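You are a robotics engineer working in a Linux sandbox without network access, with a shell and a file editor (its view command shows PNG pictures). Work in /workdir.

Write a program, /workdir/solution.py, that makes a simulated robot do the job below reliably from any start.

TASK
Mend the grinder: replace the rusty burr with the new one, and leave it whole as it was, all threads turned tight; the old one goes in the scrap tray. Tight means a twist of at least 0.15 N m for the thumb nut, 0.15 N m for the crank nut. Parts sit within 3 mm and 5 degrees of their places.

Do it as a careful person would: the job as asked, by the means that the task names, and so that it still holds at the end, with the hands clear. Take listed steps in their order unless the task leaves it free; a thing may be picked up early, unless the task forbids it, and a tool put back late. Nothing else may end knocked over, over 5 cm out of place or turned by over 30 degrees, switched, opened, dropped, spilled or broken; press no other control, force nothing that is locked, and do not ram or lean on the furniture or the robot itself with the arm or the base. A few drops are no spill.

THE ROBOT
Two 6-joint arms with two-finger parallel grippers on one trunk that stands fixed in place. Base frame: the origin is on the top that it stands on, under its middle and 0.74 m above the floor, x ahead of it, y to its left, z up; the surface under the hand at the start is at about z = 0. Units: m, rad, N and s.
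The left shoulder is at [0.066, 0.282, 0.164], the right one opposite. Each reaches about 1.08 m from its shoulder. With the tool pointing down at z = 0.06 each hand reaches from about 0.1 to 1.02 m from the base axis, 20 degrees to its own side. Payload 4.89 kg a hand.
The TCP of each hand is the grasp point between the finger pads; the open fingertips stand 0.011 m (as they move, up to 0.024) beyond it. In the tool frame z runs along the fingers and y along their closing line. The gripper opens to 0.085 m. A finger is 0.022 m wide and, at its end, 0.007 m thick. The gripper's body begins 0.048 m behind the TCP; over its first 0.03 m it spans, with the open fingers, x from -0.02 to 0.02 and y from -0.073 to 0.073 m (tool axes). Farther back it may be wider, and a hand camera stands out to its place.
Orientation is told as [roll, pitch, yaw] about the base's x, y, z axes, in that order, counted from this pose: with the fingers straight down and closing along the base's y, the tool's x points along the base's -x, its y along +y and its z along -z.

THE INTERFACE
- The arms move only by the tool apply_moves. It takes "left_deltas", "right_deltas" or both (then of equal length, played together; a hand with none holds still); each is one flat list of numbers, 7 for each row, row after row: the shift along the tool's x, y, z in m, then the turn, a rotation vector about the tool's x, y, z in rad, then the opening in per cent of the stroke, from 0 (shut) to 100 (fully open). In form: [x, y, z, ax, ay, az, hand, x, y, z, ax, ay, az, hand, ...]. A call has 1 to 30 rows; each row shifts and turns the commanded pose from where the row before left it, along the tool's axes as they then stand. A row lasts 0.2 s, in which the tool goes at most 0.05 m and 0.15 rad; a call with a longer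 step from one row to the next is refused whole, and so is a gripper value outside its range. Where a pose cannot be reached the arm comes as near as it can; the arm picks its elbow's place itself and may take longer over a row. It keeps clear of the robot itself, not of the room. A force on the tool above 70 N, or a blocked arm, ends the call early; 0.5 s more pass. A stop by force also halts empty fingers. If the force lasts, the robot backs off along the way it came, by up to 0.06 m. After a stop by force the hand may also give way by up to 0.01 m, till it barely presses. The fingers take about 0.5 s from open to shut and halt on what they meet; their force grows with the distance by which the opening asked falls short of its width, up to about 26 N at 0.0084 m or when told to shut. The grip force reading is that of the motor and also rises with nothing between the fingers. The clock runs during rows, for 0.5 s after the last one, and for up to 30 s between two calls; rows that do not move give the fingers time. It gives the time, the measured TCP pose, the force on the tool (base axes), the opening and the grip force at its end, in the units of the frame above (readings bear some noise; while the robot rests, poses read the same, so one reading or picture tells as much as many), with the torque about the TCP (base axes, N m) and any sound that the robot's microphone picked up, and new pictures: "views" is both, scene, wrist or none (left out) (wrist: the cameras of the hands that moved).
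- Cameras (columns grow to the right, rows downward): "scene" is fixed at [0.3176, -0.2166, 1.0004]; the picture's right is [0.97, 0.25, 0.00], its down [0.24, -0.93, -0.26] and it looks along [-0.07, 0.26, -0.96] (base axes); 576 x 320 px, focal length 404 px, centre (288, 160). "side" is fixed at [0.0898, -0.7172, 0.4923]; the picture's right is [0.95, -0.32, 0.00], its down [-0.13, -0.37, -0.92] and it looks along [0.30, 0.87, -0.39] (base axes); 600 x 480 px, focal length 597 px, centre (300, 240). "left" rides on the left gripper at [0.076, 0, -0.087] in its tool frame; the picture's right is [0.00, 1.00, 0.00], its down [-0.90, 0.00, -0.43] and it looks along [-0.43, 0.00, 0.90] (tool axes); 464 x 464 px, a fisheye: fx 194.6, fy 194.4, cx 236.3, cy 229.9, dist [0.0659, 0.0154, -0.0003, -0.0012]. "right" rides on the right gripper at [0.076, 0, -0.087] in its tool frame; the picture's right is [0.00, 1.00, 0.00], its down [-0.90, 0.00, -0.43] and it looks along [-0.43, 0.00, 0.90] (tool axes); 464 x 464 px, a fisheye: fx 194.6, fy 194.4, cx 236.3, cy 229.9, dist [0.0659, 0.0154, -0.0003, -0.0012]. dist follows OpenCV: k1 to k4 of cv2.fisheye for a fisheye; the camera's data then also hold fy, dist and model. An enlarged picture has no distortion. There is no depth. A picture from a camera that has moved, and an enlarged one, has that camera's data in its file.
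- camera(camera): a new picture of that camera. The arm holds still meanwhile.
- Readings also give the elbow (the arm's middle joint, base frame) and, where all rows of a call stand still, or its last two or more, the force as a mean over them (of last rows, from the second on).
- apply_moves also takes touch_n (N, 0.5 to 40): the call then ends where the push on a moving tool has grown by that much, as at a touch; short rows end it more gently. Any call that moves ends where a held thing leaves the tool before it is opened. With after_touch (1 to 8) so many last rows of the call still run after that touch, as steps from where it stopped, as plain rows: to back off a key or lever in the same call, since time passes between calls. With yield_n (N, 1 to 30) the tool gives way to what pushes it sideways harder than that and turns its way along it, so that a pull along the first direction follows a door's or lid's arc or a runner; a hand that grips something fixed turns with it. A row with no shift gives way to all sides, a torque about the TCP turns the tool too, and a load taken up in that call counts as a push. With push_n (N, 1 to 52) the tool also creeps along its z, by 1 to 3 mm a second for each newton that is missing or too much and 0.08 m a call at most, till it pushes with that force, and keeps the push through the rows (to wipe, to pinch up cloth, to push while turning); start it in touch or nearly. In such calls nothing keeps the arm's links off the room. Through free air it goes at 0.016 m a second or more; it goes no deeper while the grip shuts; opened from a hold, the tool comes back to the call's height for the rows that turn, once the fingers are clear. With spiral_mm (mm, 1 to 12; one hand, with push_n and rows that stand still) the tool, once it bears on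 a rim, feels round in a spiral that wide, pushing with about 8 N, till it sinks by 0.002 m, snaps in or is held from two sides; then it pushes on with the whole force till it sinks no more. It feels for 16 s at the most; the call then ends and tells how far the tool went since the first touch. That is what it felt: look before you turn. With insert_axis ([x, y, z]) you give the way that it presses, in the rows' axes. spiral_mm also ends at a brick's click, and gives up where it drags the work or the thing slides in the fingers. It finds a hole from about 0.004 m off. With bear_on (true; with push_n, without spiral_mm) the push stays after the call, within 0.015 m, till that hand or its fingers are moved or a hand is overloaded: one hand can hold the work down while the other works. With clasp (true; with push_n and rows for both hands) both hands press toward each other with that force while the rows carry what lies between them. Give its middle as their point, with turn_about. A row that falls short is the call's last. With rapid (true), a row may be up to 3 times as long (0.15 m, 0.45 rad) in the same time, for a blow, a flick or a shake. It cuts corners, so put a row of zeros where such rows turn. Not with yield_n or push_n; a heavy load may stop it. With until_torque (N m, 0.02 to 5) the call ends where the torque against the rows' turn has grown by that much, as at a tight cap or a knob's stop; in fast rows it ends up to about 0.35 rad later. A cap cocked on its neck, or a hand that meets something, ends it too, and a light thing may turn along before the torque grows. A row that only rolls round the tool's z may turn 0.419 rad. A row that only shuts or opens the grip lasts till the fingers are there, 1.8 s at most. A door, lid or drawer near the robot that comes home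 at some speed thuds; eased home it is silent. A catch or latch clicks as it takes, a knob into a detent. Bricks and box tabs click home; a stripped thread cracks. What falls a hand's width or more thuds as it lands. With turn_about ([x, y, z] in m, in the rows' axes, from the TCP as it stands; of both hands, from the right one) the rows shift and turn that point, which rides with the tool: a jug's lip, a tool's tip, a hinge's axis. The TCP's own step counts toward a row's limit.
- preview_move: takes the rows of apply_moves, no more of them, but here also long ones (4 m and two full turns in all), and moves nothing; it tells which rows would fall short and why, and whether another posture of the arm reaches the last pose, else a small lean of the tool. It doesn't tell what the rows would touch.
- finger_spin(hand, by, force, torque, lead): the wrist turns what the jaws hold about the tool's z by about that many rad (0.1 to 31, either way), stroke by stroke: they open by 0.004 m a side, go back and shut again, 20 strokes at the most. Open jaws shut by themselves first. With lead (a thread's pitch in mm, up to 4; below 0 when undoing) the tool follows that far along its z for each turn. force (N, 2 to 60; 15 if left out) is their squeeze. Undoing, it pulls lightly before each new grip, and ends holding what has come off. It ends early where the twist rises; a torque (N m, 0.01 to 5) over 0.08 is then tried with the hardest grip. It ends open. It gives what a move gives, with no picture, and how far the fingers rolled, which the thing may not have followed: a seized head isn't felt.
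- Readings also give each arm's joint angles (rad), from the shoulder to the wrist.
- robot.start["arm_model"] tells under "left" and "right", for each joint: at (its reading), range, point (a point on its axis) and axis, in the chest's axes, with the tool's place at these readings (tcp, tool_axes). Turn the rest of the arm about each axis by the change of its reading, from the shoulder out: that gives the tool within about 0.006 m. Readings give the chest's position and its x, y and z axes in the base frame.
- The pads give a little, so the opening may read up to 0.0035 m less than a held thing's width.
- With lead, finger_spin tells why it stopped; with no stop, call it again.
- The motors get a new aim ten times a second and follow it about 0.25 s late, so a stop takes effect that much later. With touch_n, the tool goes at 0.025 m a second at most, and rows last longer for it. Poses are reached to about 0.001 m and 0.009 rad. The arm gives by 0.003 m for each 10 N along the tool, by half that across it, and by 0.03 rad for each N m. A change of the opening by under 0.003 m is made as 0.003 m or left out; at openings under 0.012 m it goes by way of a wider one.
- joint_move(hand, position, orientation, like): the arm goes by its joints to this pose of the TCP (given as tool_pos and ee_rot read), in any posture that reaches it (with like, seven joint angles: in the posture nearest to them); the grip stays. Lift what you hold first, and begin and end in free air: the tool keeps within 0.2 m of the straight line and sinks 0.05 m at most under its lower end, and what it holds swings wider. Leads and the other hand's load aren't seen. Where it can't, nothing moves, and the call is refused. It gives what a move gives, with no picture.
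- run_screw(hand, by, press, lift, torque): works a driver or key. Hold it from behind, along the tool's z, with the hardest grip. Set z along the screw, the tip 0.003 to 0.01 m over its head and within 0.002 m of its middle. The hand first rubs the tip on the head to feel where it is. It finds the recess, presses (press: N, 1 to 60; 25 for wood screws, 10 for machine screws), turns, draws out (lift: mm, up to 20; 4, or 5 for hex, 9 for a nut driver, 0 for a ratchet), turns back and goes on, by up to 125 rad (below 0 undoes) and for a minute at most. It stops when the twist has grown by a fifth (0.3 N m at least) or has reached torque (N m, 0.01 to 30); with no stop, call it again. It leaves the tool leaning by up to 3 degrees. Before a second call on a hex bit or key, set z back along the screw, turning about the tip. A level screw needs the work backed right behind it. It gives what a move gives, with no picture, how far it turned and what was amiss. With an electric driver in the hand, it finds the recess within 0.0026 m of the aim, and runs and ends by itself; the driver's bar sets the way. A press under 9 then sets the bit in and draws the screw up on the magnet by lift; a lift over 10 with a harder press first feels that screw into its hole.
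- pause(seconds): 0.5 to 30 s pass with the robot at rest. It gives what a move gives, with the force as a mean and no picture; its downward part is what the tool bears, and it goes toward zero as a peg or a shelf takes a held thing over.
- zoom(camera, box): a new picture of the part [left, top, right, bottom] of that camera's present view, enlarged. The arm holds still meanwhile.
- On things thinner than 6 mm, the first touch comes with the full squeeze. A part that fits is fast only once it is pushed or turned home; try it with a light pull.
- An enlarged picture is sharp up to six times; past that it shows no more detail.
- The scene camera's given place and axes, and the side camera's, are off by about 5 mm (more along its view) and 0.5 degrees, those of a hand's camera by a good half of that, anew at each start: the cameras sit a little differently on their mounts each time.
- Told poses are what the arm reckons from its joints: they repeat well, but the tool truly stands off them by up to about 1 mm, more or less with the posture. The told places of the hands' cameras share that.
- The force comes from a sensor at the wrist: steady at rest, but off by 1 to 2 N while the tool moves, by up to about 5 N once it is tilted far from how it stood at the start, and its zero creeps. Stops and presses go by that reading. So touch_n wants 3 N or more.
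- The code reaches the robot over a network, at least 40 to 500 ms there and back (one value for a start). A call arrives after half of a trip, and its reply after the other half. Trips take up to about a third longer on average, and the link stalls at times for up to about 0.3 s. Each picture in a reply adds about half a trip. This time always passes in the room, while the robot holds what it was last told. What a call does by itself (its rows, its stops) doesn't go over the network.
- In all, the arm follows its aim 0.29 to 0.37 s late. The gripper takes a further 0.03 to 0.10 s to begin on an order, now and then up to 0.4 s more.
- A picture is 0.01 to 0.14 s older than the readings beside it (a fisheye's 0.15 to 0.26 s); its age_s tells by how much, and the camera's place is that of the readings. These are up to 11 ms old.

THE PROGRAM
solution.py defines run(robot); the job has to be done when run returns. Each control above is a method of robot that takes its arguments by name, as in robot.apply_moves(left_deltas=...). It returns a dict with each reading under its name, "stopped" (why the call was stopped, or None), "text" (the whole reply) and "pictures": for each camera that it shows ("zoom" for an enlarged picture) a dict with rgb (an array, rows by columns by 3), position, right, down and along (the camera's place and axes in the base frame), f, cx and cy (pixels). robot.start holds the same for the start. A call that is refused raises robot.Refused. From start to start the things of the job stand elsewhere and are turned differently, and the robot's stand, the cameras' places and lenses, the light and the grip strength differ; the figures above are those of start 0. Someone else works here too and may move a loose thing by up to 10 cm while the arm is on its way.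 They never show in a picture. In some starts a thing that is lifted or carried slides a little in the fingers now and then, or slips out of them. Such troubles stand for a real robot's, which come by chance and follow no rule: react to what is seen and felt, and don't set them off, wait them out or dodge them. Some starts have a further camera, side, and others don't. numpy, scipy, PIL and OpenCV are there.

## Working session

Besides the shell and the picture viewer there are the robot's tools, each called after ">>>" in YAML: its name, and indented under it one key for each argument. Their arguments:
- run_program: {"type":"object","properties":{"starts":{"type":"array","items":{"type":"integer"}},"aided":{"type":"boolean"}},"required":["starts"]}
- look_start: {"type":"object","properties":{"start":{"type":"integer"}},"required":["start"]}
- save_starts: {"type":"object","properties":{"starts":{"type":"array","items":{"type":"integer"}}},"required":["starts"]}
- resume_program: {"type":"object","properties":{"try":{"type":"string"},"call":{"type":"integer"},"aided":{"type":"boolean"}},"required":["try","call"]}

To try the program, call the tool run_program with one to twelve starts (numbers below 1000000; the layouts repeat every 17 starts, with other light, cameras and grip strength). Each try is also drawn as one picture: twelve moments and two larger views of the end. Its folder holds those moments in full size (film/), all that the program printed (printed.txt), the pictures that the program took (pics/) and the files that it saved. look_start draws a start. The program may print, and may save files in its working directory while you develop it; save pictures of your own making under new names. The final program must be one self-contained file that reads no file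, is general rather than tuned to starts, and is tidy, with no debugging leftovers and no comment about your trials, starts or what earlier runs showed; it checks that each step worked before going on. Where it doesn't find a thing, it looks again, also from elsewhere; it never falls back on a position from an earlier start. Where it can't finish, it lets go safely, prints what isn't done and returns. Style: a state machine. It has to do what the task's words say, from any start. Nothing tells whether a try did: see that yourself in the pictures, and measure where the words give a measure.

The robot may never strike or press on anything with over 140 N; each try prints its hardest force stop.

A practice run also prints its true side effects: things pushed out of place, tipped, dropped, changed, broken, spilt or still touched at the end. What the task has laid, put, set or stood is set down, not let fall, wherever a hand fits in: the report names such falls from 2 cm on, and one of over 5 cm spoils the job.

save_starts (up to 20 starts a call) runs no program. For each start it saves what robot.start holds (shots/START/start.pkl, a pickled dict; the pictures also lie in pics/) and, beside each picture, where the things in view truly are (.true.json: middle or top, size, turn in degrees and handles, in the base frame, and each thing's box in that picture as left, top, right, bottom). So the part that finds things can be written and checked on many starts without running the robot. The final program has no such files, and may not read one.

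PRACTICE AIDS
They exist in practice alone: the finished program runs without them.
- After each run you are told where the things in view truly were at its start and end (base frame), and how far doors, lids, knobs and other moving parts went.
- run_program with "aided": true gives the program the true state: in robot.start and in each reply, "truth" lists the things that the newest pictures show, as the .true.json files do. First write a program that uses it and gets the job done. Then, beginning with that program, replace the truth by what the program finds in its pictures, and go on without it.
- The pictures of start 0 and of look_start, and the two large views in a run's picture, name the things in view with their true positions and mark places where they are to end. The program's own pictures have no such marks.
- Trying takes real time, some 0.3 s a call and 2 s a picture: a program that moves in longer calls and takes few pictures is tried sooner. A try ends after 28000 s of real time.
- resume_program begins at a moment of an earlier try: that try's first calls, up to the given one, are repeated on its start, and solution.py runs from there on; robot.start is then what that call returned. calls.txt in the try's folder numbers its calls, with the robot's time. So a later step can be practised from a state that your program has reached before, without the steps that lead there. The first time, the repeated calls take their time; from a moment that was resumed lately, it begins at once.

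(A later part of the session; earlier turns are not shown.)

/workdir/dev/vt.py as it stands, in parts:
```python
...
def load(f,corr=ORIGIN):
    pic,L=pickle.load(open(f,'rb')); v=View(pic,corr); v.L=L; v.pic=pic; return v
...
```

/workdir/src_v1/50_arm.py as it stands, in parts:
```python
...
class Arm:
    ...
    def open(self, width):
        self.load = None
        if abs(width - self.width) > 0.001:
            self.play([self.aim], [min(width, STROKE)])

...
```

```bash
cd /workdir && sed -n 331,600p src/60_job.py; cat dev/t12.py dev/vt.py dev/t.sh
```

```text
            self.left.open(CRANK_NUT.width + 0.01)
        self.left.rise(0.045)
        self.set_crank_yaw(yaw)

    def knob_pose(self, yaw):
        return tool_pose(at_height(self.poses[SPINDLE].p + heading(yaw) * 0.088, 0.216), yaw + math.pi, KNOB_LEAN)

    def knob_room(self, yaw):
        pose = self.knob_pose(yaw)
        self.left.station = self.poses[CRANK_NUT] @ self.crank_nut_grasp()
        room = self.right.room([pose, pose @ Pose.upright([0, 0, -0.06])], 0.045, [CRANK])
        self.left.station = HOMES['left']
        return room

    def hold_knob(self):
        """The right fingers go round the knob, so that the spindle cannot turn."""
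        pose = self.knob_pose(self.poses[CRANK].yaw)
        self.right.open(0.05)
        self.left.station = self.left.aim
        try:
            self.right.travel(pose @ Pose.upright([0, 0, -0.06]))
        finally:
            self.left.station = HOMES['left']
        self.right.move(pose @ Pose.upright([0, 0, -0.03]))
        if self.right.feel(pose, step=0.005, force=8):
            raise Trouble('the right fingers met something at the knob')
        self.right.open(0.027)
        self.right.station = pose

    def free_knob(self):
        self.right.open(0.05)
        self.right.move(self.right.aim @ Pose.upright([0, 0, -0.06]), 0.015)
        self.right.station = HOMES['right']

    # ------------------------------------------------------------ threads

    def unscrew(self, arm, nut_, span):
        """From the clockwise end of the span: turn the nut off by strokes, and end holding it free."""
        height, turned, due = arm.aim.p[2], 0.0, THREAD_TURNS + 0.3
        while turned < 12:
            risen = [PITCH * min(count, THREAD_TURNS) for count in (turned, turned + span / TURN)]
            arm.roll(span, risen[1] - risen[0], width=0.0)
            arm.check_width(nut_)
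            turned += span / TURN
            if turned >= due:
                before = arm.force()[2]
                arm.rise(0.003, 0.001)
                pull = before - arm.force()[2]
                self.note('pull', nut_.name, turned, pull)
                if pull < 2.0:
                    self.poses[nut_] = Pose.upright(arm.pose.p - UP * GRIP_HEIGHTS[nut_], self.poses[nut_].yaw)
                    return
                arm.rise(-0.003)
                due = turned + 0.7
            arm.roll(-span, height + risen[1] - arm.pose.p[2], width=nut_.width + 0.008)
        raise Trouble(f'the {nut_.name} does not come off')

    def screw_on(self, arm, nut_, span, seated):
        """From the anticlockwise end of the span: turn the nut down by strokes till it is tight."""
        turned = 0.0
        while turned < 10:
            left = THREAD_TURNS - turned
            share = min(span, max(left - 0.4, 0) * TURN) if left > 0.45 else min(span, 1.3)
            slow = left <= 0.45
            sunk = [PITCH * min(count, THREAD_TURNS) for count in (turned, turned + share / TURN)]
            start = arm.aim
            arm.grip(nut_)
            before = arm.twist()
            stopped = arm.roll(-share, sunk[0] - sunk[1], rate=0.06 if slow else 0.4, until_torque=TWIST)
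            twist = arm.twist() - before
            done = -wrap(tool_yaw(arm.aim) - tool_yaw(start)) if stopped else share
            turned += done / TURN
            self.note('stroke', nut_.name, round(turned, 2), twist, arm.force(), arm.pose.p[2] - seated, stopped)
            if stopped:
                return
            arm.roll(done, seated + PITCH * max(THREAD_TURNS - turned, 0) - arm.pose.p[2], width=nut_.width + 0.008)
        raise Trouble(f'the {nut_.name} does not grow tight')

    def thumb_grasp(self, turn):
        return tool_pose(UP * GRIP_HEIGHTS[THUMB_NUTS[0]], math.pi + turn)

    # ------------------------------------------------------------ taking apart

    def take_off_crank_nut(self):
        self.swing_crank(choose(-0.96 + np.array([0, -1, 1, -2, 2, -3, 3, -4, 4, -5, -6, -7]) * 0.17, self.knob_room,
                                'way to hold the knob'))
        self.worker[CRANK_NUT] = self.left, None
        self.locate_crank(self.left, self.locate_box(self.left))
        self.hold_knob()
        self.approach(self.left, CRANK_NUT, self.crank_nut_grasp(-2.8))
        self.unscrew(self.left, CRANK_NUT, 5.6)
        self.lift(self.left, CRANK_NUT, 0.008, 0.035)
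        self.free_knob()
        self.park(self.left)

    def take_off_crank(self):
        arm, grasp = self.assign(CRANK, CRANK_GRASPS, lambda arm, grasp: arm.room([self.poses[CRANK] @ grasp], ignore=self.scene.mounted))
        self.approach(arm, CRANK, grasp)
        arm.grip(CRANK)
        self.lift(arm, CRANK, 0.024, 0.045)
        self.park(arm)

    def take_off_thumb_nut(self, nut_):
        self.poses[nut_] = self.seat(nut_)
        arm, _ = self.assign(nut_, [self.thumb_grasp(0)], lambda arm, _: arm.room(
            [self.poses[nut_] @ self.thumb_grasp(turn) for turn in (-0.62, 0, 0.62)], 0.033, self.scene.mounted))
        self.locate_box(arm)
        self.approach(arm, nut_, self.thumb_grasp(0), 0.09)
        arm.open(nut_.width + 0.008)
        arm.roll(-0.62)
        self.unscrew(arm, nut_, 1.24)
        self.lift(arm, nut_, 0.008, 0.02)
        arm.roll(-0.62)
        arm.move(arm.aim.shifted(self.seat(nut_).R[:, 0] * 0.04))
        self.park(arm)

    def take_off_hopper(self):
        self.poses[HOPPER] = self.seat(HOPPER)
        arm, grasp = self.assign(HOPPER, HOPPER_GRASPS, lambda arm, grasp: arm.room(
            [(self.poses[HOPPER] @ grasp).shifted(UP * z) for z in (0, 0.14)], ignore=self.scene.mounted))
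        self.locate_box(arm)
        self.approach(arm, HOPPER, grasp, 0.06)
        arm.grip(HOPPER)
        self.lift(arm, HOPPER, 0.06, 0.145)
        self.park(arm)

    def burr_room(self, arm, grasp, pose):
        """The clearance for a hand that slides a burr along the spindle."""
        return arm.room([(pose @ grasp).shifted(UP * z) for z in (0, 0.06, 0.135)], 0.05, [SPINDLE, OLD_BURR, NEW_BURR])

    def scrap_old_burr(self):
        self.poses[OLD_BURR] = self.seat(OLD_BURR)
        self.arms.reverse()
        arm, grasp = self.assign(OLD_BURR, BURR_GRASPS, lambda arm, grasp: self.burr_room(arm, grasp, self.poses[OLD_BURR]))
        self.arms.reverse()
        self.locate_box(arm)
        self.locate_spindle(arm)
        goal = self.seat(OLD_BURR) @ grasp
        self.slide_in(arm, goal, 0.056)
        arm.grip(OLD_BURR)
        self.poses[OLD_BURR] = self.seat(OLD_BURR)
        self.lift(arm, OLD_BURR, 0.12, 0.14)
        tray = self.poses[TRAY]
        options = [Pose.upright(at_height(tray.p, TRAY_FLOOR + BURR_HEIGHT), yaw) for yaw in turns(TURN, 16)]
        options.sort(key=lambda pose: arm.effort(arm.carrying_to(pose)))
        self.set_down(arm, choose(options, lambda pose: arm.room([arm.carrying_to(pose)], 0.05, [TRAY]), 'way to the tray'))

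    def slide_in(self, arm, goal, width):
        """Bring the leaning hand down beside the spindle, then forward round it."""
        arm.open(width)
        back = -0.05 * goal.axis
        arm.travel(goal.shifted(back))
        arm.reach(goal.shifted(0.5 * back))
        if arm.feel(goal, step=0.004, force=6):
            arm.move(goal.shifted(back))
            raise Trouble('the fingers met something at the burr')
        arm.reach(goal)

    def locate_spindle(self, arm):
        spindle = self.poses[SPINDLE]
        view = arm.look_down(spindle.p, 0.15, 0.02)
        pose, match = fit(SPINDLE.outline, view, spindle.p, 0.008, around(spindle.yaw, math.pi / 4, 19), cell=0.0003)
        self.note('spindle', view, SPINDLE.outline, pose, match)
        if match < 0.35:
            raise Trouble('the spindle is not where it was')
        self.poses[SPINDLE] = Pose.upright(at_height(pose.p, SPINDLE_TOP), pose.yaw)

    # ------------------------------------------------------------ putting together

    def fit_new_burr(self):
        self.locate_box(self.left)
        self.locate_spindle(self.left)
        self.find_new_burr(self.left)
        self.measure_burr(self.left)
        seats = [self.seat(NEW_BURR) @ Pose.upright([0, 0, 0], yaw) for yaw in turns(TURN, 4)]

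        def room(arm, grasp):
            goal = self.poses[NEW_BURR] @ grasp
            picking = arm.room([goal, goal.shifted(-0.05 * goal.axis), goal.shifted(UP * 0.04)], 0.05, [NEW_BURR])
            return picking if picking < 0 else min(picking, max(self.burr_room(arm, grasp, seat) for seat in seats))

        arm, grasp = self.assign(NEW_BURR, BURR_GRASPS, room)
        self.slide_in(arm, self.poses[NEW_BURR] @ grasp, 0.05)
        arm.grip(NEW_BURR)
        self.lift(arm, NEW_BURR, 0, 0.05)
        seat = max(seats, key=lambda seat: self.burr_room(arm, grasp, seat))
        self.insert(arm, seat, SPINDLE_TOP - BURR_TOP + BURR_HEIGHT + 0.004)
        arm.open(0.052)
        arm.move(arm.aim.shifted(-0.05 * arm.aim.axis), 0.015)
        self.scene.mounted.add(NEW_BURR)

    def fit_hopper(self):
        arm, _ = self.worker[HOPPER]
        self.locate_box(arm)
        self.locate_spindle(arm)
        self.fetch(HOPPER)
        self.insert(arm, self.seat(HOPPER), SPINDLE_TOP - BOX_TOP + 0.004)
        self.release(arm, 0.06)

    def fit_thumb_nut(self, nut_):
        arm = self.fetch(nut_)
        self.locate_box(arm)
        seat = self.seat(nut_)
        stud = Pose.upright(at_height(seat.p, STUD_TOP))
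        view = arm.look_down(stud.p, 0.15, 0.02)
        stud, match = fit(STUD, view, stud.p, 0.005, (0,), cell=0.0003)
        self.note('stud', view, STUD, stud, match, seat)
        seat = Pose(at_height(stud.p, THUMB_NUT_TOP), seat.R)
        self.start_nut(arm, nut_, seat, seat.yaw + math.pi)
        arm.open(nut_.width + 0.008)
        arm.roll(0.62)
        self.screw_on(arm, nut_, 1.24, THUMB_NUT_TOP + GRIP_HEIGHTS[nut_])
        arm.open(nut_.width + 0.01)
        arm.rise(0.1, 0.015)
        self.poses[nut_] = seat
        self.scene.mounted.add(nut_)

    def start_nut(self, arm, nut_, seat, yaw):
        """Put the held nut onto the start of its thread, with the hand at that yaw."""
        held = arm.aim @ arm.hold
        start = Pose.upright(seat.p + UP * PITCH * THREAD_TURNS, held.yaw + yaw - tool_yaw(arm.aim))
        self.insert(arm, start, 0.011)

    def fit_crank(self):
        arm, _ = self.worker[CRANK]
        self.locate_box(arm)
        self.locate_spindle(arm)
        self.fetch(CRANK)
        self.insert(arm, self.seat(CRANK), SPINDLE_TOP - HUB_TOP + HUB_HEIGHT + 0.004)
        self.release(arm, 0.05)

    def fit_crank_nut(self):
        self.locate_crank(self.left, self.locate_box(self.left))
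        self.hold_knob()
        arm = self.fetch(CRANK_NUT)
        view = arm.look_down(self.poses[SPINDLE].p, 0.15, 0.02)
        tip, match = fit(STUD, view, self.poses[SPINDLE].p, 0.005, (0,), cell=0.0003)
        self.note('tip', view, STUD, tip, match, self.poses[SPINDLE])
        seat = Pose.upright(at_height(tip.p, CRANK_NUT_TOP))
        self.start_nut(arm, CRANK_NUT, seat, arm.neutral_yaw(seat.p) + 2.8)
        arm.load = None
        self.screw_on(arm, CRANK_NUT, 5.6, CRANK_NUT_TOP + GRIP_HEIGHTS[CRANK_NUT])
        arm.open(CRANK_NUT.width + 0.01)
        arm.rise(0.05)
        self.poses[CRANK_NUT] = seat
        self.scene.mounted.add(CRANK_NUT)
        self.free_knob()

    def finish(self):
        self.swing_crank(self.crank_yaw)
        self.locate_crank(self.left, self.locate_box(self.left))
        for arm in self.arms:
            arm.travel(arm.station)


STUD = ring(0.003, -0.0008, 24, -1) + ring(0.0021, 0, 16)
FINE = {CRANK: CRANK.outline + ring(0.012, count=32) + rectangle(0.0086, 0.0086, count=5, sign=1),
        HOPPER: HOPPER.outline + ring(0.0118, 0.090, 32) + line((0.0463, -0.004, 0.074), (0.0463, 0.004, 0.074), 4)
        + line((-0.0463, -0.004, 0.074), (-0.0463, 0.004, 0.074), 4)}

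STEPS = [('survey',), ('calibrate',), ('take_off_crank_nut',), ('take_off_crank',),
         ('take_off_thumb_nut', THUMB_NUTS[0]), ('take_off_thumb_nut', THUMB_NUTS[1]), ('take_off_hopper',),
         ('scrap_old_burr',), ('fit_new_burr',), ('fit_hopper',), ('fit_thumb_nut', THUMB_NUTS[0]),
         ('fit_thumb_nut', THUMB_NUTS[1]), ('fit_crank',), ('fit_crank_nut',), ('finish',)]
exec(open('/workdir/dev/vt.py').read())
FLIP=Pose(vec(0,0,0),rotation(vec(math.pi,0,0)))
def nut_s(x):
    r,c,h,b=x; return Shape([Turned((-.014,b),(-h,b)),Turned((-h,r-c),(-h+c,r),(-c,r),(0,r-c))],ring(.0033,0,12)+ring(.0033,-.014,12))
def burr_s(x):
    r,h,t,q=x; sq=rectangle(q,q,count=6,sign=1); return Shape([Turned((-.03,r),(-h,r),(0,t))],sq+sq.placed(FLIP.shifted(-UP*.03)))
def crank_s(x):
    lo,hi,e,kr,kt,c=x; sq=rectangle(.0086,.0086,count=4); return Shape([Turned((-.012,.012),(0,.012)),Block((0.005,-.007,lo),(e,.007,hi)),Turned((hi,kr-c),(hi+c,kr),(kt-c,kr),(kt,kr-c),x=.085)],sq+sq.placed(FLIP.shifted(-UP*.012)),.003)
def hop_s(x):
    cr,ch,bw,bl=x; return Shape([Block((-bl,-bw,0),(bl,bw,.006)),Turned((0,cr),(ch,cr),(.07,.0458)),Block((-.0463,-.0051,.07),(.0463,.0051,.074)),Turned((.07,.0118),(.09,.0118))],ring(.0423,.07,60)+ring(.00625,.09,12),.004)
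def find(S,vs,c,mid,tilts,cell,rad):
    best=[]
    for tl in tilts:
        R=rotation(vec(math.radians(tl),0,0)); rest=Pose(-R@mid,R)
        o=S.seen_from(rest.inverse().apply(vec(1e-3,0,.2))).placed(rest)
        for sc,p in search(o,vs[0],c,rad,turns(TURN,48),cell,2,0.005):
            q,m=refine(S,vs,p@rest,(.003,.003,.003,.15,.15,.15),(14,12,10,8,6,4,3,2.5)); best.append((m,sc,q))
    return max(best,key=lambda b:b[0])
def items(L,S,mid,cell,rad):
    I=[]
    for s,ks,name,tilts in L:
        vs=[vload(f'runs/019_start{s}/v/{k:04d}.pkl') for k in ks]; T=min((t for t in vs[0].truth if t['name']==name and 'centre' in t),key=lambda t: flat_distance(t['centre'],vs[0].pose.p))
        m,sc,q=find(S,vs,vec(*T['centre']),mid,tilts,cell,rad); print(s,ks,name,'m %.2f sc %.2f tilt %.0f'%(m,sc,math.degrees(q.tilt)),T['tilt'],((q.apply(mid)-T['centre'])*1000).round(1))
        I+=[(v,q,[.0007,.0007,.0007,.03,.03,.03]) for v in vs]
    return I
ims=[]
def go(mk,x0,sx,L,mid,cell,rad):
    S=mk(x0); I=items(L,S,vec(*mid),cell,rad); cache={}
    def make(x,v,p):
        Sx=mk(x); eye=p.inverse().apply(v.pose.p)
        # fixed sampling: scale trick via per-solid edges with the nominal counts
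        return fixed(Sx,S,eye)
    x,o=bundle(make,x0,sx,I,(5,4,3,2.5,2))
    ims.extend(draw(i[0],[k[0]],gain=1.3) for i,k in list(zip(I,o))[::2][:4])
_ring,_line=ring,line
def fixed(Sx,S,eye):
    global ring,line
    rec=[]
    def r1(radius,z=0.,count=32,sign=0,x=0.): rec.append(count); return _ring(radius,z,count,sign,x)
    def l1(a,b,count=8,sign=0): rec.append(count); return _line(a,b,count,sign)
    ring,line=r1,l1; o=joined([S.holes]+[s.edges(eye,S.spacing) for s in S.solids])
    it=iter(list(rec)); ring=lambda radius,z=0.,count=32,sign=0,x=0.: _ring(radius,z,next(it),sign,x); line=lambda a,b,count=8,sign=0: _line(a,b,next(it),sign)
    ox=joined([Sx.holes]+[s.edges(eye,S.spacing) for s in Sx.solids]); ring,line=_ring,_line
    vis={tuple(p) for p in S.seen_from(eye).points}; return ox.only(np.array([tuple(p) in vis for p in o.points]))
go(nut_s,[.0124,.001,.009,.007],[.001,.0003,.001,.001],[(5,(562,565),'thumb nut',[90]),(16,(553,556),'thumb nut',[90]),(12,(555,558),'thumb nut',[180]),(4,(569,572),'thumb nut',[0])],(0,0,-.007),.0005,.006)
go(nut_s,[.0135,.001,.009,.007],[.001,.0003,.001,.001],[(14,(277,),'crank nut',[180]),(4,(285,288),'crank nut',[0]),(12,(280,283),'crank nut',[0])],(0,0,-.007),.0005,.006)
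go(burr_s,[.018,.021,.012,.013],[.001,.002,.001,.001],[(10,(750,753),'burr',[106]),(16,(791,794),'burr',[106]),(10,(705,708),'rusty burr',[106]),(16,(743,746),'rusty burr',[0])],(0,0,-.015),.0007,.008)
go(crank_s,[-.009,-.003,.09,.011,.032,.003],[.001,.001,.003,.001,.002,.0005],[(4,(319,322),'grinder crank',[91,-91]),(14,(310,313),'grinder crank',[91,-91]),(16,(315,318),'grinder crank',[91,-91]),(12,(310,313),'grinder crank',[0])],(.042,0,.01),.001,.012)
go(hop_s,[.025,.035,.012,.094],[.001,.003,.001,.001],[(10,(665,668),'grinder hopper',[70]),(5,(717,720),'grinder hopper',[75]),(16,(703,706),'grinder hopper',[75])],(0,0,.045),.0015,.015)
tile(ims,6,size=300)
import pickle,glob,sys,json,os
for f in sorted(glob.glob('/workdir/src/*.py')): exec(compile(open(f).read(),f,'exec'))
from PIL import Image, ImageDraw
np.set_printoptions(precision=4,suppress=True,linewidth=160)
def load(f,corr=ORIGIN):
    pic,L=pickle.load(open(f,'rb')); v=View(pic,corr); v.L=L; v.pic=pic; return v
def draw(view,outs,scale=1,gain=1.5,label=''):
    im=np.clip(view.rgb*gain,0,255).astype(np.uint8); im=cv2.resize(im,None,fx=scale,fy=scale,interpolation=cv2.INTER_CUBIC)
    for o,col in zip(outs,[(0,255,0),(0,255,255),(255,0,255),(255,255,0)]*5):
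        P=o.points if hasattr(o,'points') else np.atleast_2d(o)
        for u,v in (view.project(P)+0.5)*scale-0.5:
            if abs(u)<5000 and abs(v)<5000: cv2.circle(im,(int(u*16),int(v*16)),16,col,-1,cv2.LINE_AA,4)
    cv2.putText(im,label,(3,14),0,0.5,(255,255,0)); return im
def tile(ims,cols,out='/workdir/tmp/a.png',size=None):
    if size: ims=[cv2.resize(i,(size,int(size*i.shape[0]/i.shape[1])),interpolation=cv2.INTER_AREA) for i in ims]
    h=max(i.shape[0] for i in ims); w=max(i.shape[1] for i in ims); W=np.zeros((h*((len(ims)+cols-1)//cols),w*min(cols,len(ims)),3),np.uint8)
    for k,i in enumerate(ims): W[(k//cols)*h:(k//cols)*h+i.shape[0],(k%cols)*w:(k%cols)*w+i.shape[1]]=i
    Image.fromarray(W).save(out)
def truth0(s):
    T={}
    for f in glob.glob(f'/workdir/shots/{s%17}/pics/*.true.json'):
        for t in json.load(open(f))['things']: T.setdefault(t['name'],t)
    return T
def plan(v,pose,z,x0,x1,y0,y1,ppm=4,gain=1.6,tick=5):
    """plan view in pose's frame (mm), x to the right, y up, with tick grid"""
    xs=np.arange(x0*ppm,x1*ppm)/ppm/1000; ys=np.arange(y1*ppm,y0*ppm,-1)/ppm/1000
    P=np.stack(np.broadcast_arrays(xs[None],ys[:,None],z),-1)
    im=np.clip(sample(v.rgb,v.project(pose.apply(P)))*gain,0,255).astype(np.uint8).copy()
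    for x in range(-1000,1000,tick):
        for y in range(-1000,1000,tick):
            if x0<x<x1 and y0<y<y1: cv2.circle(im,((x-x0)*ppm,(y1-y)*ppm),1 if x and y else 2,(0,255,0) if x%(2*tick)==0 and y%(2*tick)==0 else (0,120,255),-1)
    return im
def vload(f):
    """f = runs/x/v/NNNN_name.pose or NNNN.pkl"""
    d=pickle.load(open(os.path.join(os.path.dirname(f),os.path.basename(f)[:4]+'.pkl'),'rb'))
    v=View(d['pic'],Pose(*d['corr'])); v.tool=Pose(*d['tool']); v.truth=d['truth']; v.tone=d['tone']; v.side=d['side']; v.f=f
    if f.endswith('.pose'): v.fit=Pose(*pickle.load(open(f,'rb')))
    return v
def T_of(v,name,near=None):
    T=[t for t in v.truth if t['name']==name and 'centre' in t]
    if near is not None: T.sort(key=lambda t: flat_distance(t['centre'],near))
    return T[0] if T else None
def bundle(make,x0,sx,items,windows=(6,4,3,2.5,2)):
    """make(x,view,pose)->outline; items=[(view,pose,freedom)]"""
    x0=np.array(x0,float); sx=np.array(sx,float); n=len(x0); u=np.zeros(n+6*len(items))
    def pl(u,k):
        v,p,fr=items[k]; s=u[n+6*k:n+6*k+6]*fr; q=p@Pose(s[:3],rotation(s[3:])); return make(x0+u[:n]*sx,v,p).placed(q),q
    for w in windows:
        E=[nearest_edges(pl(u,k)[0],items[k][0],w) for k in range(len(items))]
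        def res(u):
            r=np.concatenate([((items[k][0].project(pl(u,k)[0].points)-E[k][1])*E[k][0]).sum(1) for k in range(len(items))]); return r
        W=np.concatenate([e[2] for e in E]); r=res(u); J=np.column_stack([(res(u+.01*d)-r)/.01 for d in np.eye(len(u))]); s=np.zeros(len(u))
        for _ in range(5):
            t=.25*W/(1+((r+J@s)/(.3*w))**2); H=J.T@(t[:,None]*J)+np.eye(len(u)); s=-np.linalg.solve(H,J.T@(t*r)+u)
        u=u+s
    print('x mm',((x0+u[:n]*sx)*1000).round(2),'\nsd  ',(np.sqrt(np.diag(np.linalg.inv(H)))[:n]*sx*1000).round(2),'match %.2f'%np.mean(W*(abs(res(u))<1.2)))
    return x0+u[:n]*sx,[pl(u,k) for k in range(len(items))]
t () 
{ 
    awk -v a=$2 -v b=$3 -v m=${5:-1} '$1>=a && $1<=b && ($1%m<2 || m==1)' $1/trace.txt | python3 -c "
import sys,re
for l in sys.stdin:
    h,r=l.split(' l [',1); L,R=('['+r).split(' | r '); x=L if '$4'=='l' else R
    print(re.sub(r'apply_moves|_deltas|[{}\x27]','',h),x.split(' [\x27')[0].replace(', ',' '))
"
}
```

```bash
cd /workdir && ls runs | tr '\n' ' '; echo; ls runs/01[4-7]*/v/*.pose | sed 's/.*v\/[0-9]*_//' | sort | uniq -c; python3 - <<'E'
import pickle,glob
f=sorted(glob.glob('/workdir/runs/017_start*/v/*.pkl'))[3]; d=pickle.load(open(f,'rb')); print(d['pic']['rgb'].shape, d['pic']['f']); 
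for t in d['truth']: print(t)
E
```

```text
002_start0 003_start0 004_start0 005_start0 006_start0 007_start0 008_start0 009_start2 009_start5 009_start7 009_start9 010_start0 011_start0 012_start0 012_start1 012_start10 012_start11 012_start12 012_start15 012_start16 012_start3 012_start6 012_start7 013_start2 013_start8 014_start13 014_start2 014_start7 014_start8 014_start9 015_start7 016_start7 017_start11 017_start15 017_start3 017_start4 017_start6 017_start8 018_start1 018_start10 018_start12 018_start14 018_start16 018_start19 018_start26 018_start4 018_start5 019_start1 019_start10 019_start12 019_start14 019_start16 019_start4 019_start5 
     11 board.pose
     72 box.pose
     57 crank.pose
    181 crank_nut.pose
      4 first_thumb_nut.pose
     11 held_crank.pose
     13 held_crank_nut.pose
      3 held_first_thumb_nut.pose
      3 held_hopper.pose
      1 held_new_burr.pose
      1 held_rusty_burr.pose
      3 held_second_thumb_nut.pose
      4 hopper.pose
     11 leaflet.pose
     13 new_burr.pose
     11 scrap_tray.pose
      3 second_thumb_nut.pose
     11 spares_board.pose
      9 spindle.pose
      2 stud.pose
      4 tip.pose
(464, 464, 3) 1022.3
{'name': 'grinder box', 'centre': [0.199, 0.055, 0.053], 'size': [0.156, 0.156, 0.106], 'yaw': -155.0, 'tilt': 0, 'foot_top_z': [0.0, 0.106]}
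{'name': 'grounds box', 'centre': [0.189, 0.078, 0.035], 'size': [0.096, 0.141, 0.042], 'yaw': -155.0, 'tilt': 0, 'foot_top_z': [0.014, 0.056]}
{'name': 'grinder spindle', 'centre': [0.199, 0.055, 0.137], 'size': [0.021, 0.021, 0.144], 'yaw': 160.0, 'tilt': 0, 'foot_top_z': [0.065, 0.209]}
{'name': 'burr', 'centre': [0.212, 0.3, 0.025], 'size': [0.036, 0.036, 0.03], 'yaw': -43.0, 'tilt': 0, 'foot_top_z': [0.01, 0.04]}
{'name': 'grinder hopper', 'centre': [0.199, 0.055, 0.133], 'size': [0.188, 0.092, 0.09], 'yaw': -110.0, 'tilt': 0, 'foot_top_z': [0.088, 0.178]}
{'name': 'grinder crank', 'centre': [0.159, 0.07, 0.207], 'size': [0.108, 0.024, 0.043], 'yaw': 160.0, 'tilt': 0, 'foot_top_z': [0.185, 0.229]}
{'name': 'thumb nut', 'centre': [0.227, 0.132, 0.101], 'size': [0.025, 0.025, 0.014], 'yaw': -155.0, 'tilt': 0, 'foot_top_z': [0.094, 0.108]}
{'name': 'thumb nut', 'centre': [0.172, -0.022, 0.101], 'size': [0.025, 0.025, 0.014], 'yaw': -155.0, 'tilt': 0, 'foot_top_z': [0.094, 0.108]}
{'name': 'crank nut', 'centre': [0.199, 0.055, 0.205], 'size': [0.027, 0.027, 0.014], 'yaw': 160.0, 'tilt': 0, 'foot_top_z': [0.197, 0.212]}
{'name': 'rusty burr', 'centre': [0.199, 0.055, 0.107], 'size': [0.036, 0.036, 0.03], 'yaw': 160.0, 'tilt': 0, 'foot_top_z': [0.092, 0.122]}
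{'name': 'grinder scrap', 'top': [0.243, -0.175, 0.004], 'size': [0.124, 0.104], 'yaw': -52.0}
{'name': 'scrap tray', 'centre': [0.243, -0.175, 0.013], 'size': [0.13, 0.11, 0.025], 'yaw': -52.0, 'tilt': 0, 'foot_top_z': [0.0, 0.025]}
{'name': 'spares board', 'centre': [0.172, 0.281, 0.013], 'size': [0.12, 0.12, 0.026], 'yaw': -91.0, 'tilt': 0, 'foot_top_z': [0.0, 0.026]}
{'name': 'grinder leaflet', 'centre': [0.538, 0.061, 0.133], 'size': [0.42, 0.193, 0.265], 'yaw': -82.0, 'tilt': 0, 'foot_top_z': [0.0, 0.265]}
```

```bash
cd /workdir && cat dev/x2.py; grep -h -A0 -i "curve" runs/019_start{4,5,10,12}/log.txt | cut -c1-900
```

```text
import random
_unscrew=Job.unscrew
def curve(self, arm, nut_, span):
    if nut_ is not THUMB_NUTS[1]:
        arm.roll(span/2)
        z=arm.twist(); arm.grip(nut_); y0=tool_yaw(arm.pose); out=[]; net=[0]
        def step(d):
            arm.roll(d); net[0]+=d; t=arm.twist()-z; f=arm.force(); tr=self.link.call('camera',camera=arm.side)['truth']
            def yaw(n):
                T=sorted([x for x in tr if x['name']==n and 'centre' in x],key=lambda x: flat_distance(x['centre'],arm.pose.p)); return int(T[0]['yaw']) if T else None
            out.append('%d:%.2f n%s %s b%s f%.0f'%(round(math.degrees(wrap(tool_yaw(arm.pose)-y0))),t,yaw(nut_.name if nut_ is CRANK_NUT else 'thumb nut'),('s%s c%s'%(yaw('grinder spindle'),yaw('grinder crank')) if nut_ is CRANK_NUT else ''),yaw('grinder box'),np.hypot(*f[:2]))); return t
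        for _ in range(9): step(.06)
        for _ in range(22 if nut_ is CRANK_NUT else 19):
            if step(-.06)>0.4: break
        for _ in range(14): step(.06)
        log('CURVE',nut_.name,' | '.join(out)); arm.open(nut_.width+.008); arm.roll(-net[0]-span/2)
    _unscrew(self, arm, nut_, span)
Job.unscrew=curve
def after_drop(self, arm, thing, at):
    arm.load=None; self.poses.pop(thing,None); arm.open(0.085); self.link.call('pause',seconds=2)
    v=arm.look_down(vec(max(at[0],.2),at[1],0),0.42); k=[v.number]
    n=_NAMES.get(thing.name,thing.name); T=[t for t in v.truth if t['name']==n and 'centre' in t]
    if n=='thumb nut':
        others=[self.poses[o].p for o in THUMB_NUTS if o in self.poses]; T=[t for t in T if all(flat_distance(t['centre'],o)>.012 for o in others)]
    if not T: log('DROP',thing.name,at,'UNSEEN',k); return
    c=vec(*T[0]['centre']); k.append(arm.picture(vec(at[0],at[1],0),.2).number)
    try:
        k.append(arm.look_down(c,0.2,0.1 if thing in (CRANK,HOPPER) else 0.035).number)
        arm.travel(choose([arm.aim.shifted(0.08*heading(tool_yaw(arm.aim)+t)) for t in (math.pi,2.3,-2.3,1.57,-1.57,.8,-.8)],arm.room_to_pass,'x'))
        k.append(arm.picture(c,0.1 if thing in (CRANK,HOPPER) else 0.035).number)
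    except Trouble as e: log(e)
    log('DROP',thing.name,at,T[0],k)
    self.poses[Thing('junk',thing.outline,vec(0,0,0,.06 if thing in (CRANK,HOPPER) else .02)[None])]=Pose.upright(c)
    if thing is NEW_BURR: self.poses[thing]=Pose.upright(c)
def dropper(self, arm, pose, opening=0):
    thing=arm.load
    if np.linalg.norm(arm.other.aim.p-arm.other.station.p)>.02: arm.other.follow(arm.other.route(arm.other.station))
    way=arm.route(arm.carrying_to(pose.shifted(UP*.03))); rnd=random.Random(hash(tuple(arm.reading('tool_pos')))); k=rnd.randrange(len(way))
    way=way[:k+2]; at=(way[min(k,len(way)-1)]@arm.hold).p
    arm.play(way,[0.0]*k+[thing.width+.012]*2); after_drop(self,arm,thing,at)
Job.set_down=dropper
def burr_drop(self, arm, seat, entry):
    dropper(self, arm, seat.shifted(UP*(entry-.01))); raise Trouble('end')
Job.insert=burr_drop
def checkpoint(*a): pass
def run(robot):
    _S['robot'] = robot; job=Job(robot); _S['job']=job
    for i,(name,*args) in enumerate(STEPS[:9]):
        log('=====', i, name)
        try: getattr(job,name)(*args)
        except Exception as e:
            log(traceback.format_exc()); arms=[a for a in job.arms if a.load]
            if arms and arms[0].reading('opening')<.005:
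                log('REAL'); a=arms[0]; after_drop(job,a,a.load,(a.pose@a.hold).p)
                if job.right.station is not HOMES['right']: job.free_knob()
            else: print(name,repr(e)[:100]); break
[250 331s] CURVE crank nut 4:-0.04 n-52 s-53 c-53 b-93 f0 | 7:-0.03 n-48 s-53 c-53 b-93 f1 | 10:-0.09 n-45 s-53 c-53 b-93 f0 | 14:-0.08 n-42 s-53 c-53 b-93 f0 | 17:-0.05 n-38 s-53 c-53 b-93 f0 | 21:-0.03 n-35 s-53 c-53 b-93 f0 | 24:0.00 n-32 s-53 c-53 b-93 f1 | 28:-0.01 n-28 s-53 c-53 b-93 f0 | 31:0.00 n-25 s-52 c-53 b-93 f1 | 28:0.01 n-28 s-55 c-56 b-93 f1 | 24:0.00 n-31 s-56 c-56 b-93 f0 | 21:0.00 n-35 s-56 c-56 b-93 f1 | 18:0.02 n-38 s-57 c-56 b-93 f0 | 14:0.05 n-42 s-57 c-56 b-93 f1 | 11:0.09 n-45 s-57 c-57 b-93 f1 | 7:0.11 n-48 s-57 c-57 b-93 f1 | 4:0.14 n-52 s-57 c-57 b-93 f1 | 0:0.16 n-55 s-57 c-57 b-93 f1 | -3:0.19 n-57 s-57 c-57 b-93 f1 | -6:0.17 n-58 s-57 c-57 b-93 f1 | -10:0.15 n-58 s-57 c-57 b-93 f0 | -13:0.13 n-58 s-57 c-57 b-93 f0 | -17:0.08 n-58 s-57 c-57 b-93 f0 | -20:0.15 n-59 s-58 c-57 b-93 f1 | -23:0.18 n-60 s-58 c-57 b-93 f1 | -27:0.22 n-62 s-58 c-57 b-93 f0 | -30:0.2
--
[475 645s] CURVE first thumb nut 4:-0.03 n-89  b-93 f1 | 7:-0.04 n-86  b-93 f1 | 10:-0.02 n-83  b-93 f1 | 14:-0.04 n-79  b-93 f1 | 17:-0.03 n-76  b-93 f1 | 21:-0.02 n-72  b-93 f1 | 24:-0.03 n-69  b-93 f1 | 28:-0.02 n-66  b-93 f1 | 31:-0.02 n-62  b-93 f1 | 28:0.02 n-66  b-93 f1 | 24:0.00 n-69  b-93 f1 | 21:0.02 n-72  b-93 f1 | 17:0.01 n-76  b-93 f1 | 14:0.00 n-79  b-93 f1 | 10:0.00 n-83  b-93 f1 | 7:-0.01 n-86  b-93 f1 | 3:0.06 n-90  b-93 f2 | 0:-0.01 n-93  b-93 f1 | -3:-0.07 n-96  b-93 f1 | -7:0.15 n-99  b-93 f2 | -10:0.04 n-102  b-93 f1 | -14:0.00 n-105  b-93 f1 | -17:0.13 n-108  b-93 f1 | -20:0.10 n-110  b-93 f1 | -24:-0.01 n-111  b-93 f1 | -27:0.04 n-111  b-93 f2 | -31:-0.01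 n-111  b-93 f1 | -34:0.16 n-111  b-93 f1 | -31:-0.02 n-111  b-93 f1 | -27:-0.05 n-111  b-93 f1 | -24:0.03 n-111  b-93 f1 | -20:-0.02 n-110  b-93 f1 | -17:-0.09 n-110  b-93 f1 | -14:-0.07 n-110  b-93 f1 | -10:-0.22
--
[253 287s] CURVE crank nut 3:-0.04 n-51 s-52 c-53 b-51 f1 | 7:-0.03 n-47 s-52 c-52 b-51 f0 | 10:-0.08 n-44 s-52 c-52 b-51 f0 | 14:-0.06 n-40 s-52 c-52 b-51 f1 | 17:-0.04 n-37 s-52 c-52 b-51 f1 | 21:-0.01 n-33 s-52 c-52 b-51 f1 | 24:-0.01 n-30 s-52 c-52 b-51 f0 | 28:-0.01 n-27 s-52 c-52 b-51 f1 | 31:0.00 n-23 s-52 c-52 b-51 f0 | 28:0.00 n-26 s-55 c-56 b-51 f1 | 24:0.01 n-30 s-56 c-56 b-51 f0 | 21:0.01 n-33 s-56 c-56 b-51 f1 | 17:0.01 n-37 s-56 c-56 b-51 f0 | 14:0.05 n-40 s-56 c-56 b-51 f1 | 11:0.07 n-44 s-56 c-56 b-51 f0 | 7:0.11 n-47 s-57 c-56 b-51 f1 | 4:0.15 n-50 s-57 c-57 b-51 f1 | 0:0.19 n-54 s-57 c-57 b-51 f1 | -3:0.19 n-57 s-57 c-57 b-51 f1 | -6:0.14 n-57 s-57 c-57 b-51 f2 | -10:0.15 n-57 s-57 c-57 b-51 f1 | -13:0.12 n-57 s-57 c-57 b-51 f0 | -17:0.07 n-57 s-57 c-57 b-51 f0 | -20:0.17 n-58 s-57 c-57 b-51 f1 | -23:0.21 n-59 s-57 c-57 b-51 f1 | -27:0.24 n-61 s-57 c-57 b-51 f1 | -30:0.
--
[480 565s] CURVE first thumb nut 3:-0.03 n-48  b-51 f1 | 7:0.00 n-45  b-51 f0 | 10:-0.03 n-41  b-51 f0 | 13:-0.03 n-38  b-51 f0 | 17:-0.03 n-34  b-51 f0 | 20:-0.03 n-31  b-51 f1 | 24:-0.01 n-28  b-51 f0 | 27:-0.03 n-24  b-51 f1 | 31:-0.03 n-21  b-51 f3 | 27:0.00 n-24  b-51 f0 | 24:-0.02 n-27  b-51 f0 | 20:-0.01 n-31  b-51 f1 | 17:-0.02 n-34  b-51 f0 | 14:0.00 n-38  b-51 f0 | 10:-0.01 n-41  b-51 f0 | 7:-0.03 n-45  b-51 f1 | 3:-0.08 n-48  b-51 f1 | 0:0.09 n-52  b-51 f1 | -3:0.07 n-55  b-51 f1 | -7:-0.06 n-58  b-51 f0 | -10:0.17 n-61  b-51 f0 | -14:-0.02 n-64  b-51 f1 | -17:0.20 n-66  b-51 f0 | -20:0.03 n-69  b-51 f1 | -24:0.01 n-71  b-51 f0 | -27:0.10 n-72  b-51 f1 | -31:0.02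 n-72  b-51 f0 | -34:0.19 n-73  b-51 f0 | -31:0.05 n-72  b-51 f1 | -28:-0.03 n-72  b-51 f0 | -24:0.19 n-72  b-51 f1 | -21:0.06 n-72  b-51 f1 | -18:-0.12 n-72  b-51 f0 | -14:-0.15 n-69  b-51 f1 | -11:-0.03 n-65  b-51 f0
--
[240 262s] CURVE crank nut 3:-0.04 n-52 s-53 c-53 b-91 f0 | 7:-0.04 n-49 s-53 c-53 b-91 f0 | 10:-0.13 n-45 s-53 c-53 b-91 f1 | 13:-0.09 n-42 s-53 c-53 b-91 f0 | 17:-0.06 n-38 s-53 c-53 b-91 f1 | 21:-0.05 n-35 s-53 c-53 b-91 f0 | 24:-0.03 n-31 s-53 c-53 b-91 f0 | 27:-0.02 n-28 s-53 c-53 b-91 f0 | 31:-0.02 n-24 s-53 c-53 b-91 f0 | 28:-0.02 n-28 s-56 c-56 b-91 f1 | 24:0.01 n-31 s-56 c-56 b-91 f1 | 21:-0.01 n-34 s-56 c-56 b-91 f1 | 17:0.00 n-38 s-56 c-56 b-91 f0 | 14:0.03 n-41 s-56 c-56 b-91 f1 | 10:0.07 n-45 s-56 c-56 b-91 f1 | 7:0.10 n-48 s-57 c-57 b-91 f1 | 4:0.13 n-51 s-57 c-57 b-91 f1 | 0:0.17 n-53 s-57 c-57 b-91 f1 | -3:0.18 n-56 s-57 c-57 b-91 f3 | -7:0.20 n-59 s-57 c-57 b-91 f1 | -10:0.22 n-62 s-57 c-57 b-91 f1 | -13:0.25 n-64 s-57 c-57 b-91 f3 | -17:0.25 n-67 s-58 c-57 b-91 f1 | -20:0.28 n-69 s-58 c-58 b-91 f1 | -24:0.29 n-70 s-58 c-58 b-91 f2 | -27:0.26 n-71 s-58 c-57 b-91 f3 | -31
--
[453 516s] CURVE first thumb nut 3:0.07 nNone  bNone f1 | 7:-0.04 nNone  bNone f1 | 10:0.00 nNone  bNone f0 | 14:-0.02 nNone  bNone f0 | 17:-0.03 nNone  bNone f0 | 21:-0.02 nNone  bNone f0 | 24:-0.03 nNone  bNone f0 | 28:-0.02 nNone  bNone f4 | 31:-0.03 nNone  bNone f4 | 28:0.02 nNone  bNone f4 | 24:0.00 nNone  bNone f1 | 21:0.01 nNone  bNone f1 | 17:0.00 nNone  bNone f1 | 14:0.01 nNone  bNone f1 | 10:0.00 nNone  bNone f1 | 7:-0.03 nNone  bNone f1 | 3:-0.07 nNone  bNone f1 | 0:-0.10 nNone  bNone f1 | -3:0.06 nNone  bNone f1 | -6:0.16 nNone  bNone f1 | -10:0.03 nNone  bNone f1 | -13:0.14 nNone  bNone f1 | -17:0.11 nNone  bNone f0 | -20:0.20 nNone  bNone f1 | -23:0.19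 nNone  bNone f1 | -27:0.21 nNone  bNone f1 | -31:0.16 nNone  bNone f1 | -34:0.18 nNone  bNone f2 | -31:-0.06 nNone  bNone f0 | -27:0.09 nNone  bNone f1 | -24:0.03 nNone  bNone f1 | -21:0.00 nNone  bNone f1 | -17:-0.20 nNone  
--
[245 264s] CURVE crank nut 3:-0.04 n-51 s-52 c-52 b-73 f0 | 7:-0.03 n-47 s-52 c-52 b-73 f0 | 10:-0.10 n-44 s-52 c-52 b-73 f0 | 13:-0.07 n-41 s-52 c-52 b-73 f1 | 17:-0.04 n-37 s-52 c-52 b-73 f1 | 20:-0.03 n-34 s-52 c-52 b-73 f1 | 24:0.01 n-30 s-52 c-52 b-73 f1 | 27:0.00 n-27 s-52 c-52 b-73 f1 | 31:-0.02 n-23 s-52 c-52 b-73 f0 | 28:0.00 n-27 s-55 c-55 b-73 f2 | 24:0.00 n-30 s-55 c-56 b-73 f1 | 21:0.01 n-33 s-56 c-56 b-73 f0 | 17:0.02 n-37 s-56 c-56 b-73 f1 | 14:0.04 n-40 s-56 c-56 b-73 f1 | 11:0.08 n-43 s-56 c-56 b-73 f1 | 7:0.11 n-47 s-56 c-56 b-73 f1 | 4:0.13 n-50 s-56 c-56 b-73 f2 | 0:0.19 n-53 s-57 c-56 b-73 f2 | -3:0.21 n-56 s-57 c-56 b-73 f3 | -6:0.21 n-59 s-57 c-57 b-73 f2 | -10:0.25 n-62 s-57 c-57 b-73 f3 | -13:0.28 n-64 s-57 c-57 b-73 f4 | -17:0.32 n-67 s-57 c-57 b-73 f4 | -20:0.32 n-69 s-57 c-57 b-73 f4 | -24:0.33 n-70 s-57 c-57 b-73 f4 | -27:0.26 n-71 s-57 c-56 b-73 f3 | -31:0.2
--
[461 519s] CURVE first thumb nut 4:0.07 n-69  b-73 f2 | 7:0.01 n-66  b-73 f0 | 10:-0.03 n-63  b-73 f0 | 14:-0.03 n-59  b-73 f1 | 17:0.00 n-56  b-73 f2 | 21:-0.02 n-52  b-73 f5 | 24:-0.03 n-49  b-73 f1 | 28:-0.03 n-45  b-73 f1 | 31:0.01 n-42  b-73 f4 | 28:0.00 n-45  b-73 f5 | 25:-0.03 n-48  b-73 f0 | 21:-0.03 n-52  b-73 f0 | 17:0.01 n-56  b-73 f0 | 14:0.01 n-59  b-73 f0 | 10:0.01 n-63  b-73 f1 | 7:0.02 n-66  b-73 f1 | 4:0.07 n-69  b-73 f1 | 0:-0.08 n-73  b-73 f1 | -3:-0.02 n-76  b-73 f1 | -7:0.15 n-79  b-73 f1 | -10:0.22 n-82  b-73 f2 | -14:0.25 n-85  b-73 f1 | -17:-0.09 n-88  b-73 f1 | -20:-0.10 n-91  b-73 f1 | -24:0.21 n-93  b-73 f1 | -27:0.30 n-95  b-73 f0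 | -30:0.22 n-96  b-73 f0 | -34:-0.01 n-96  b-73 f1 | -31:0.17 n-96  b-73 f1 | -27:-0.04 n-96  b-73 f1 | -24:0.13 n-96  b-73 f1 | -21:-0.06 n-95  b-73 f0 | -17:-0.09 n-93  b-73 f0 | -14:0.07 n-90  b-73 f1 | -10:-0.21 n-86  b-73 f0 | -
```

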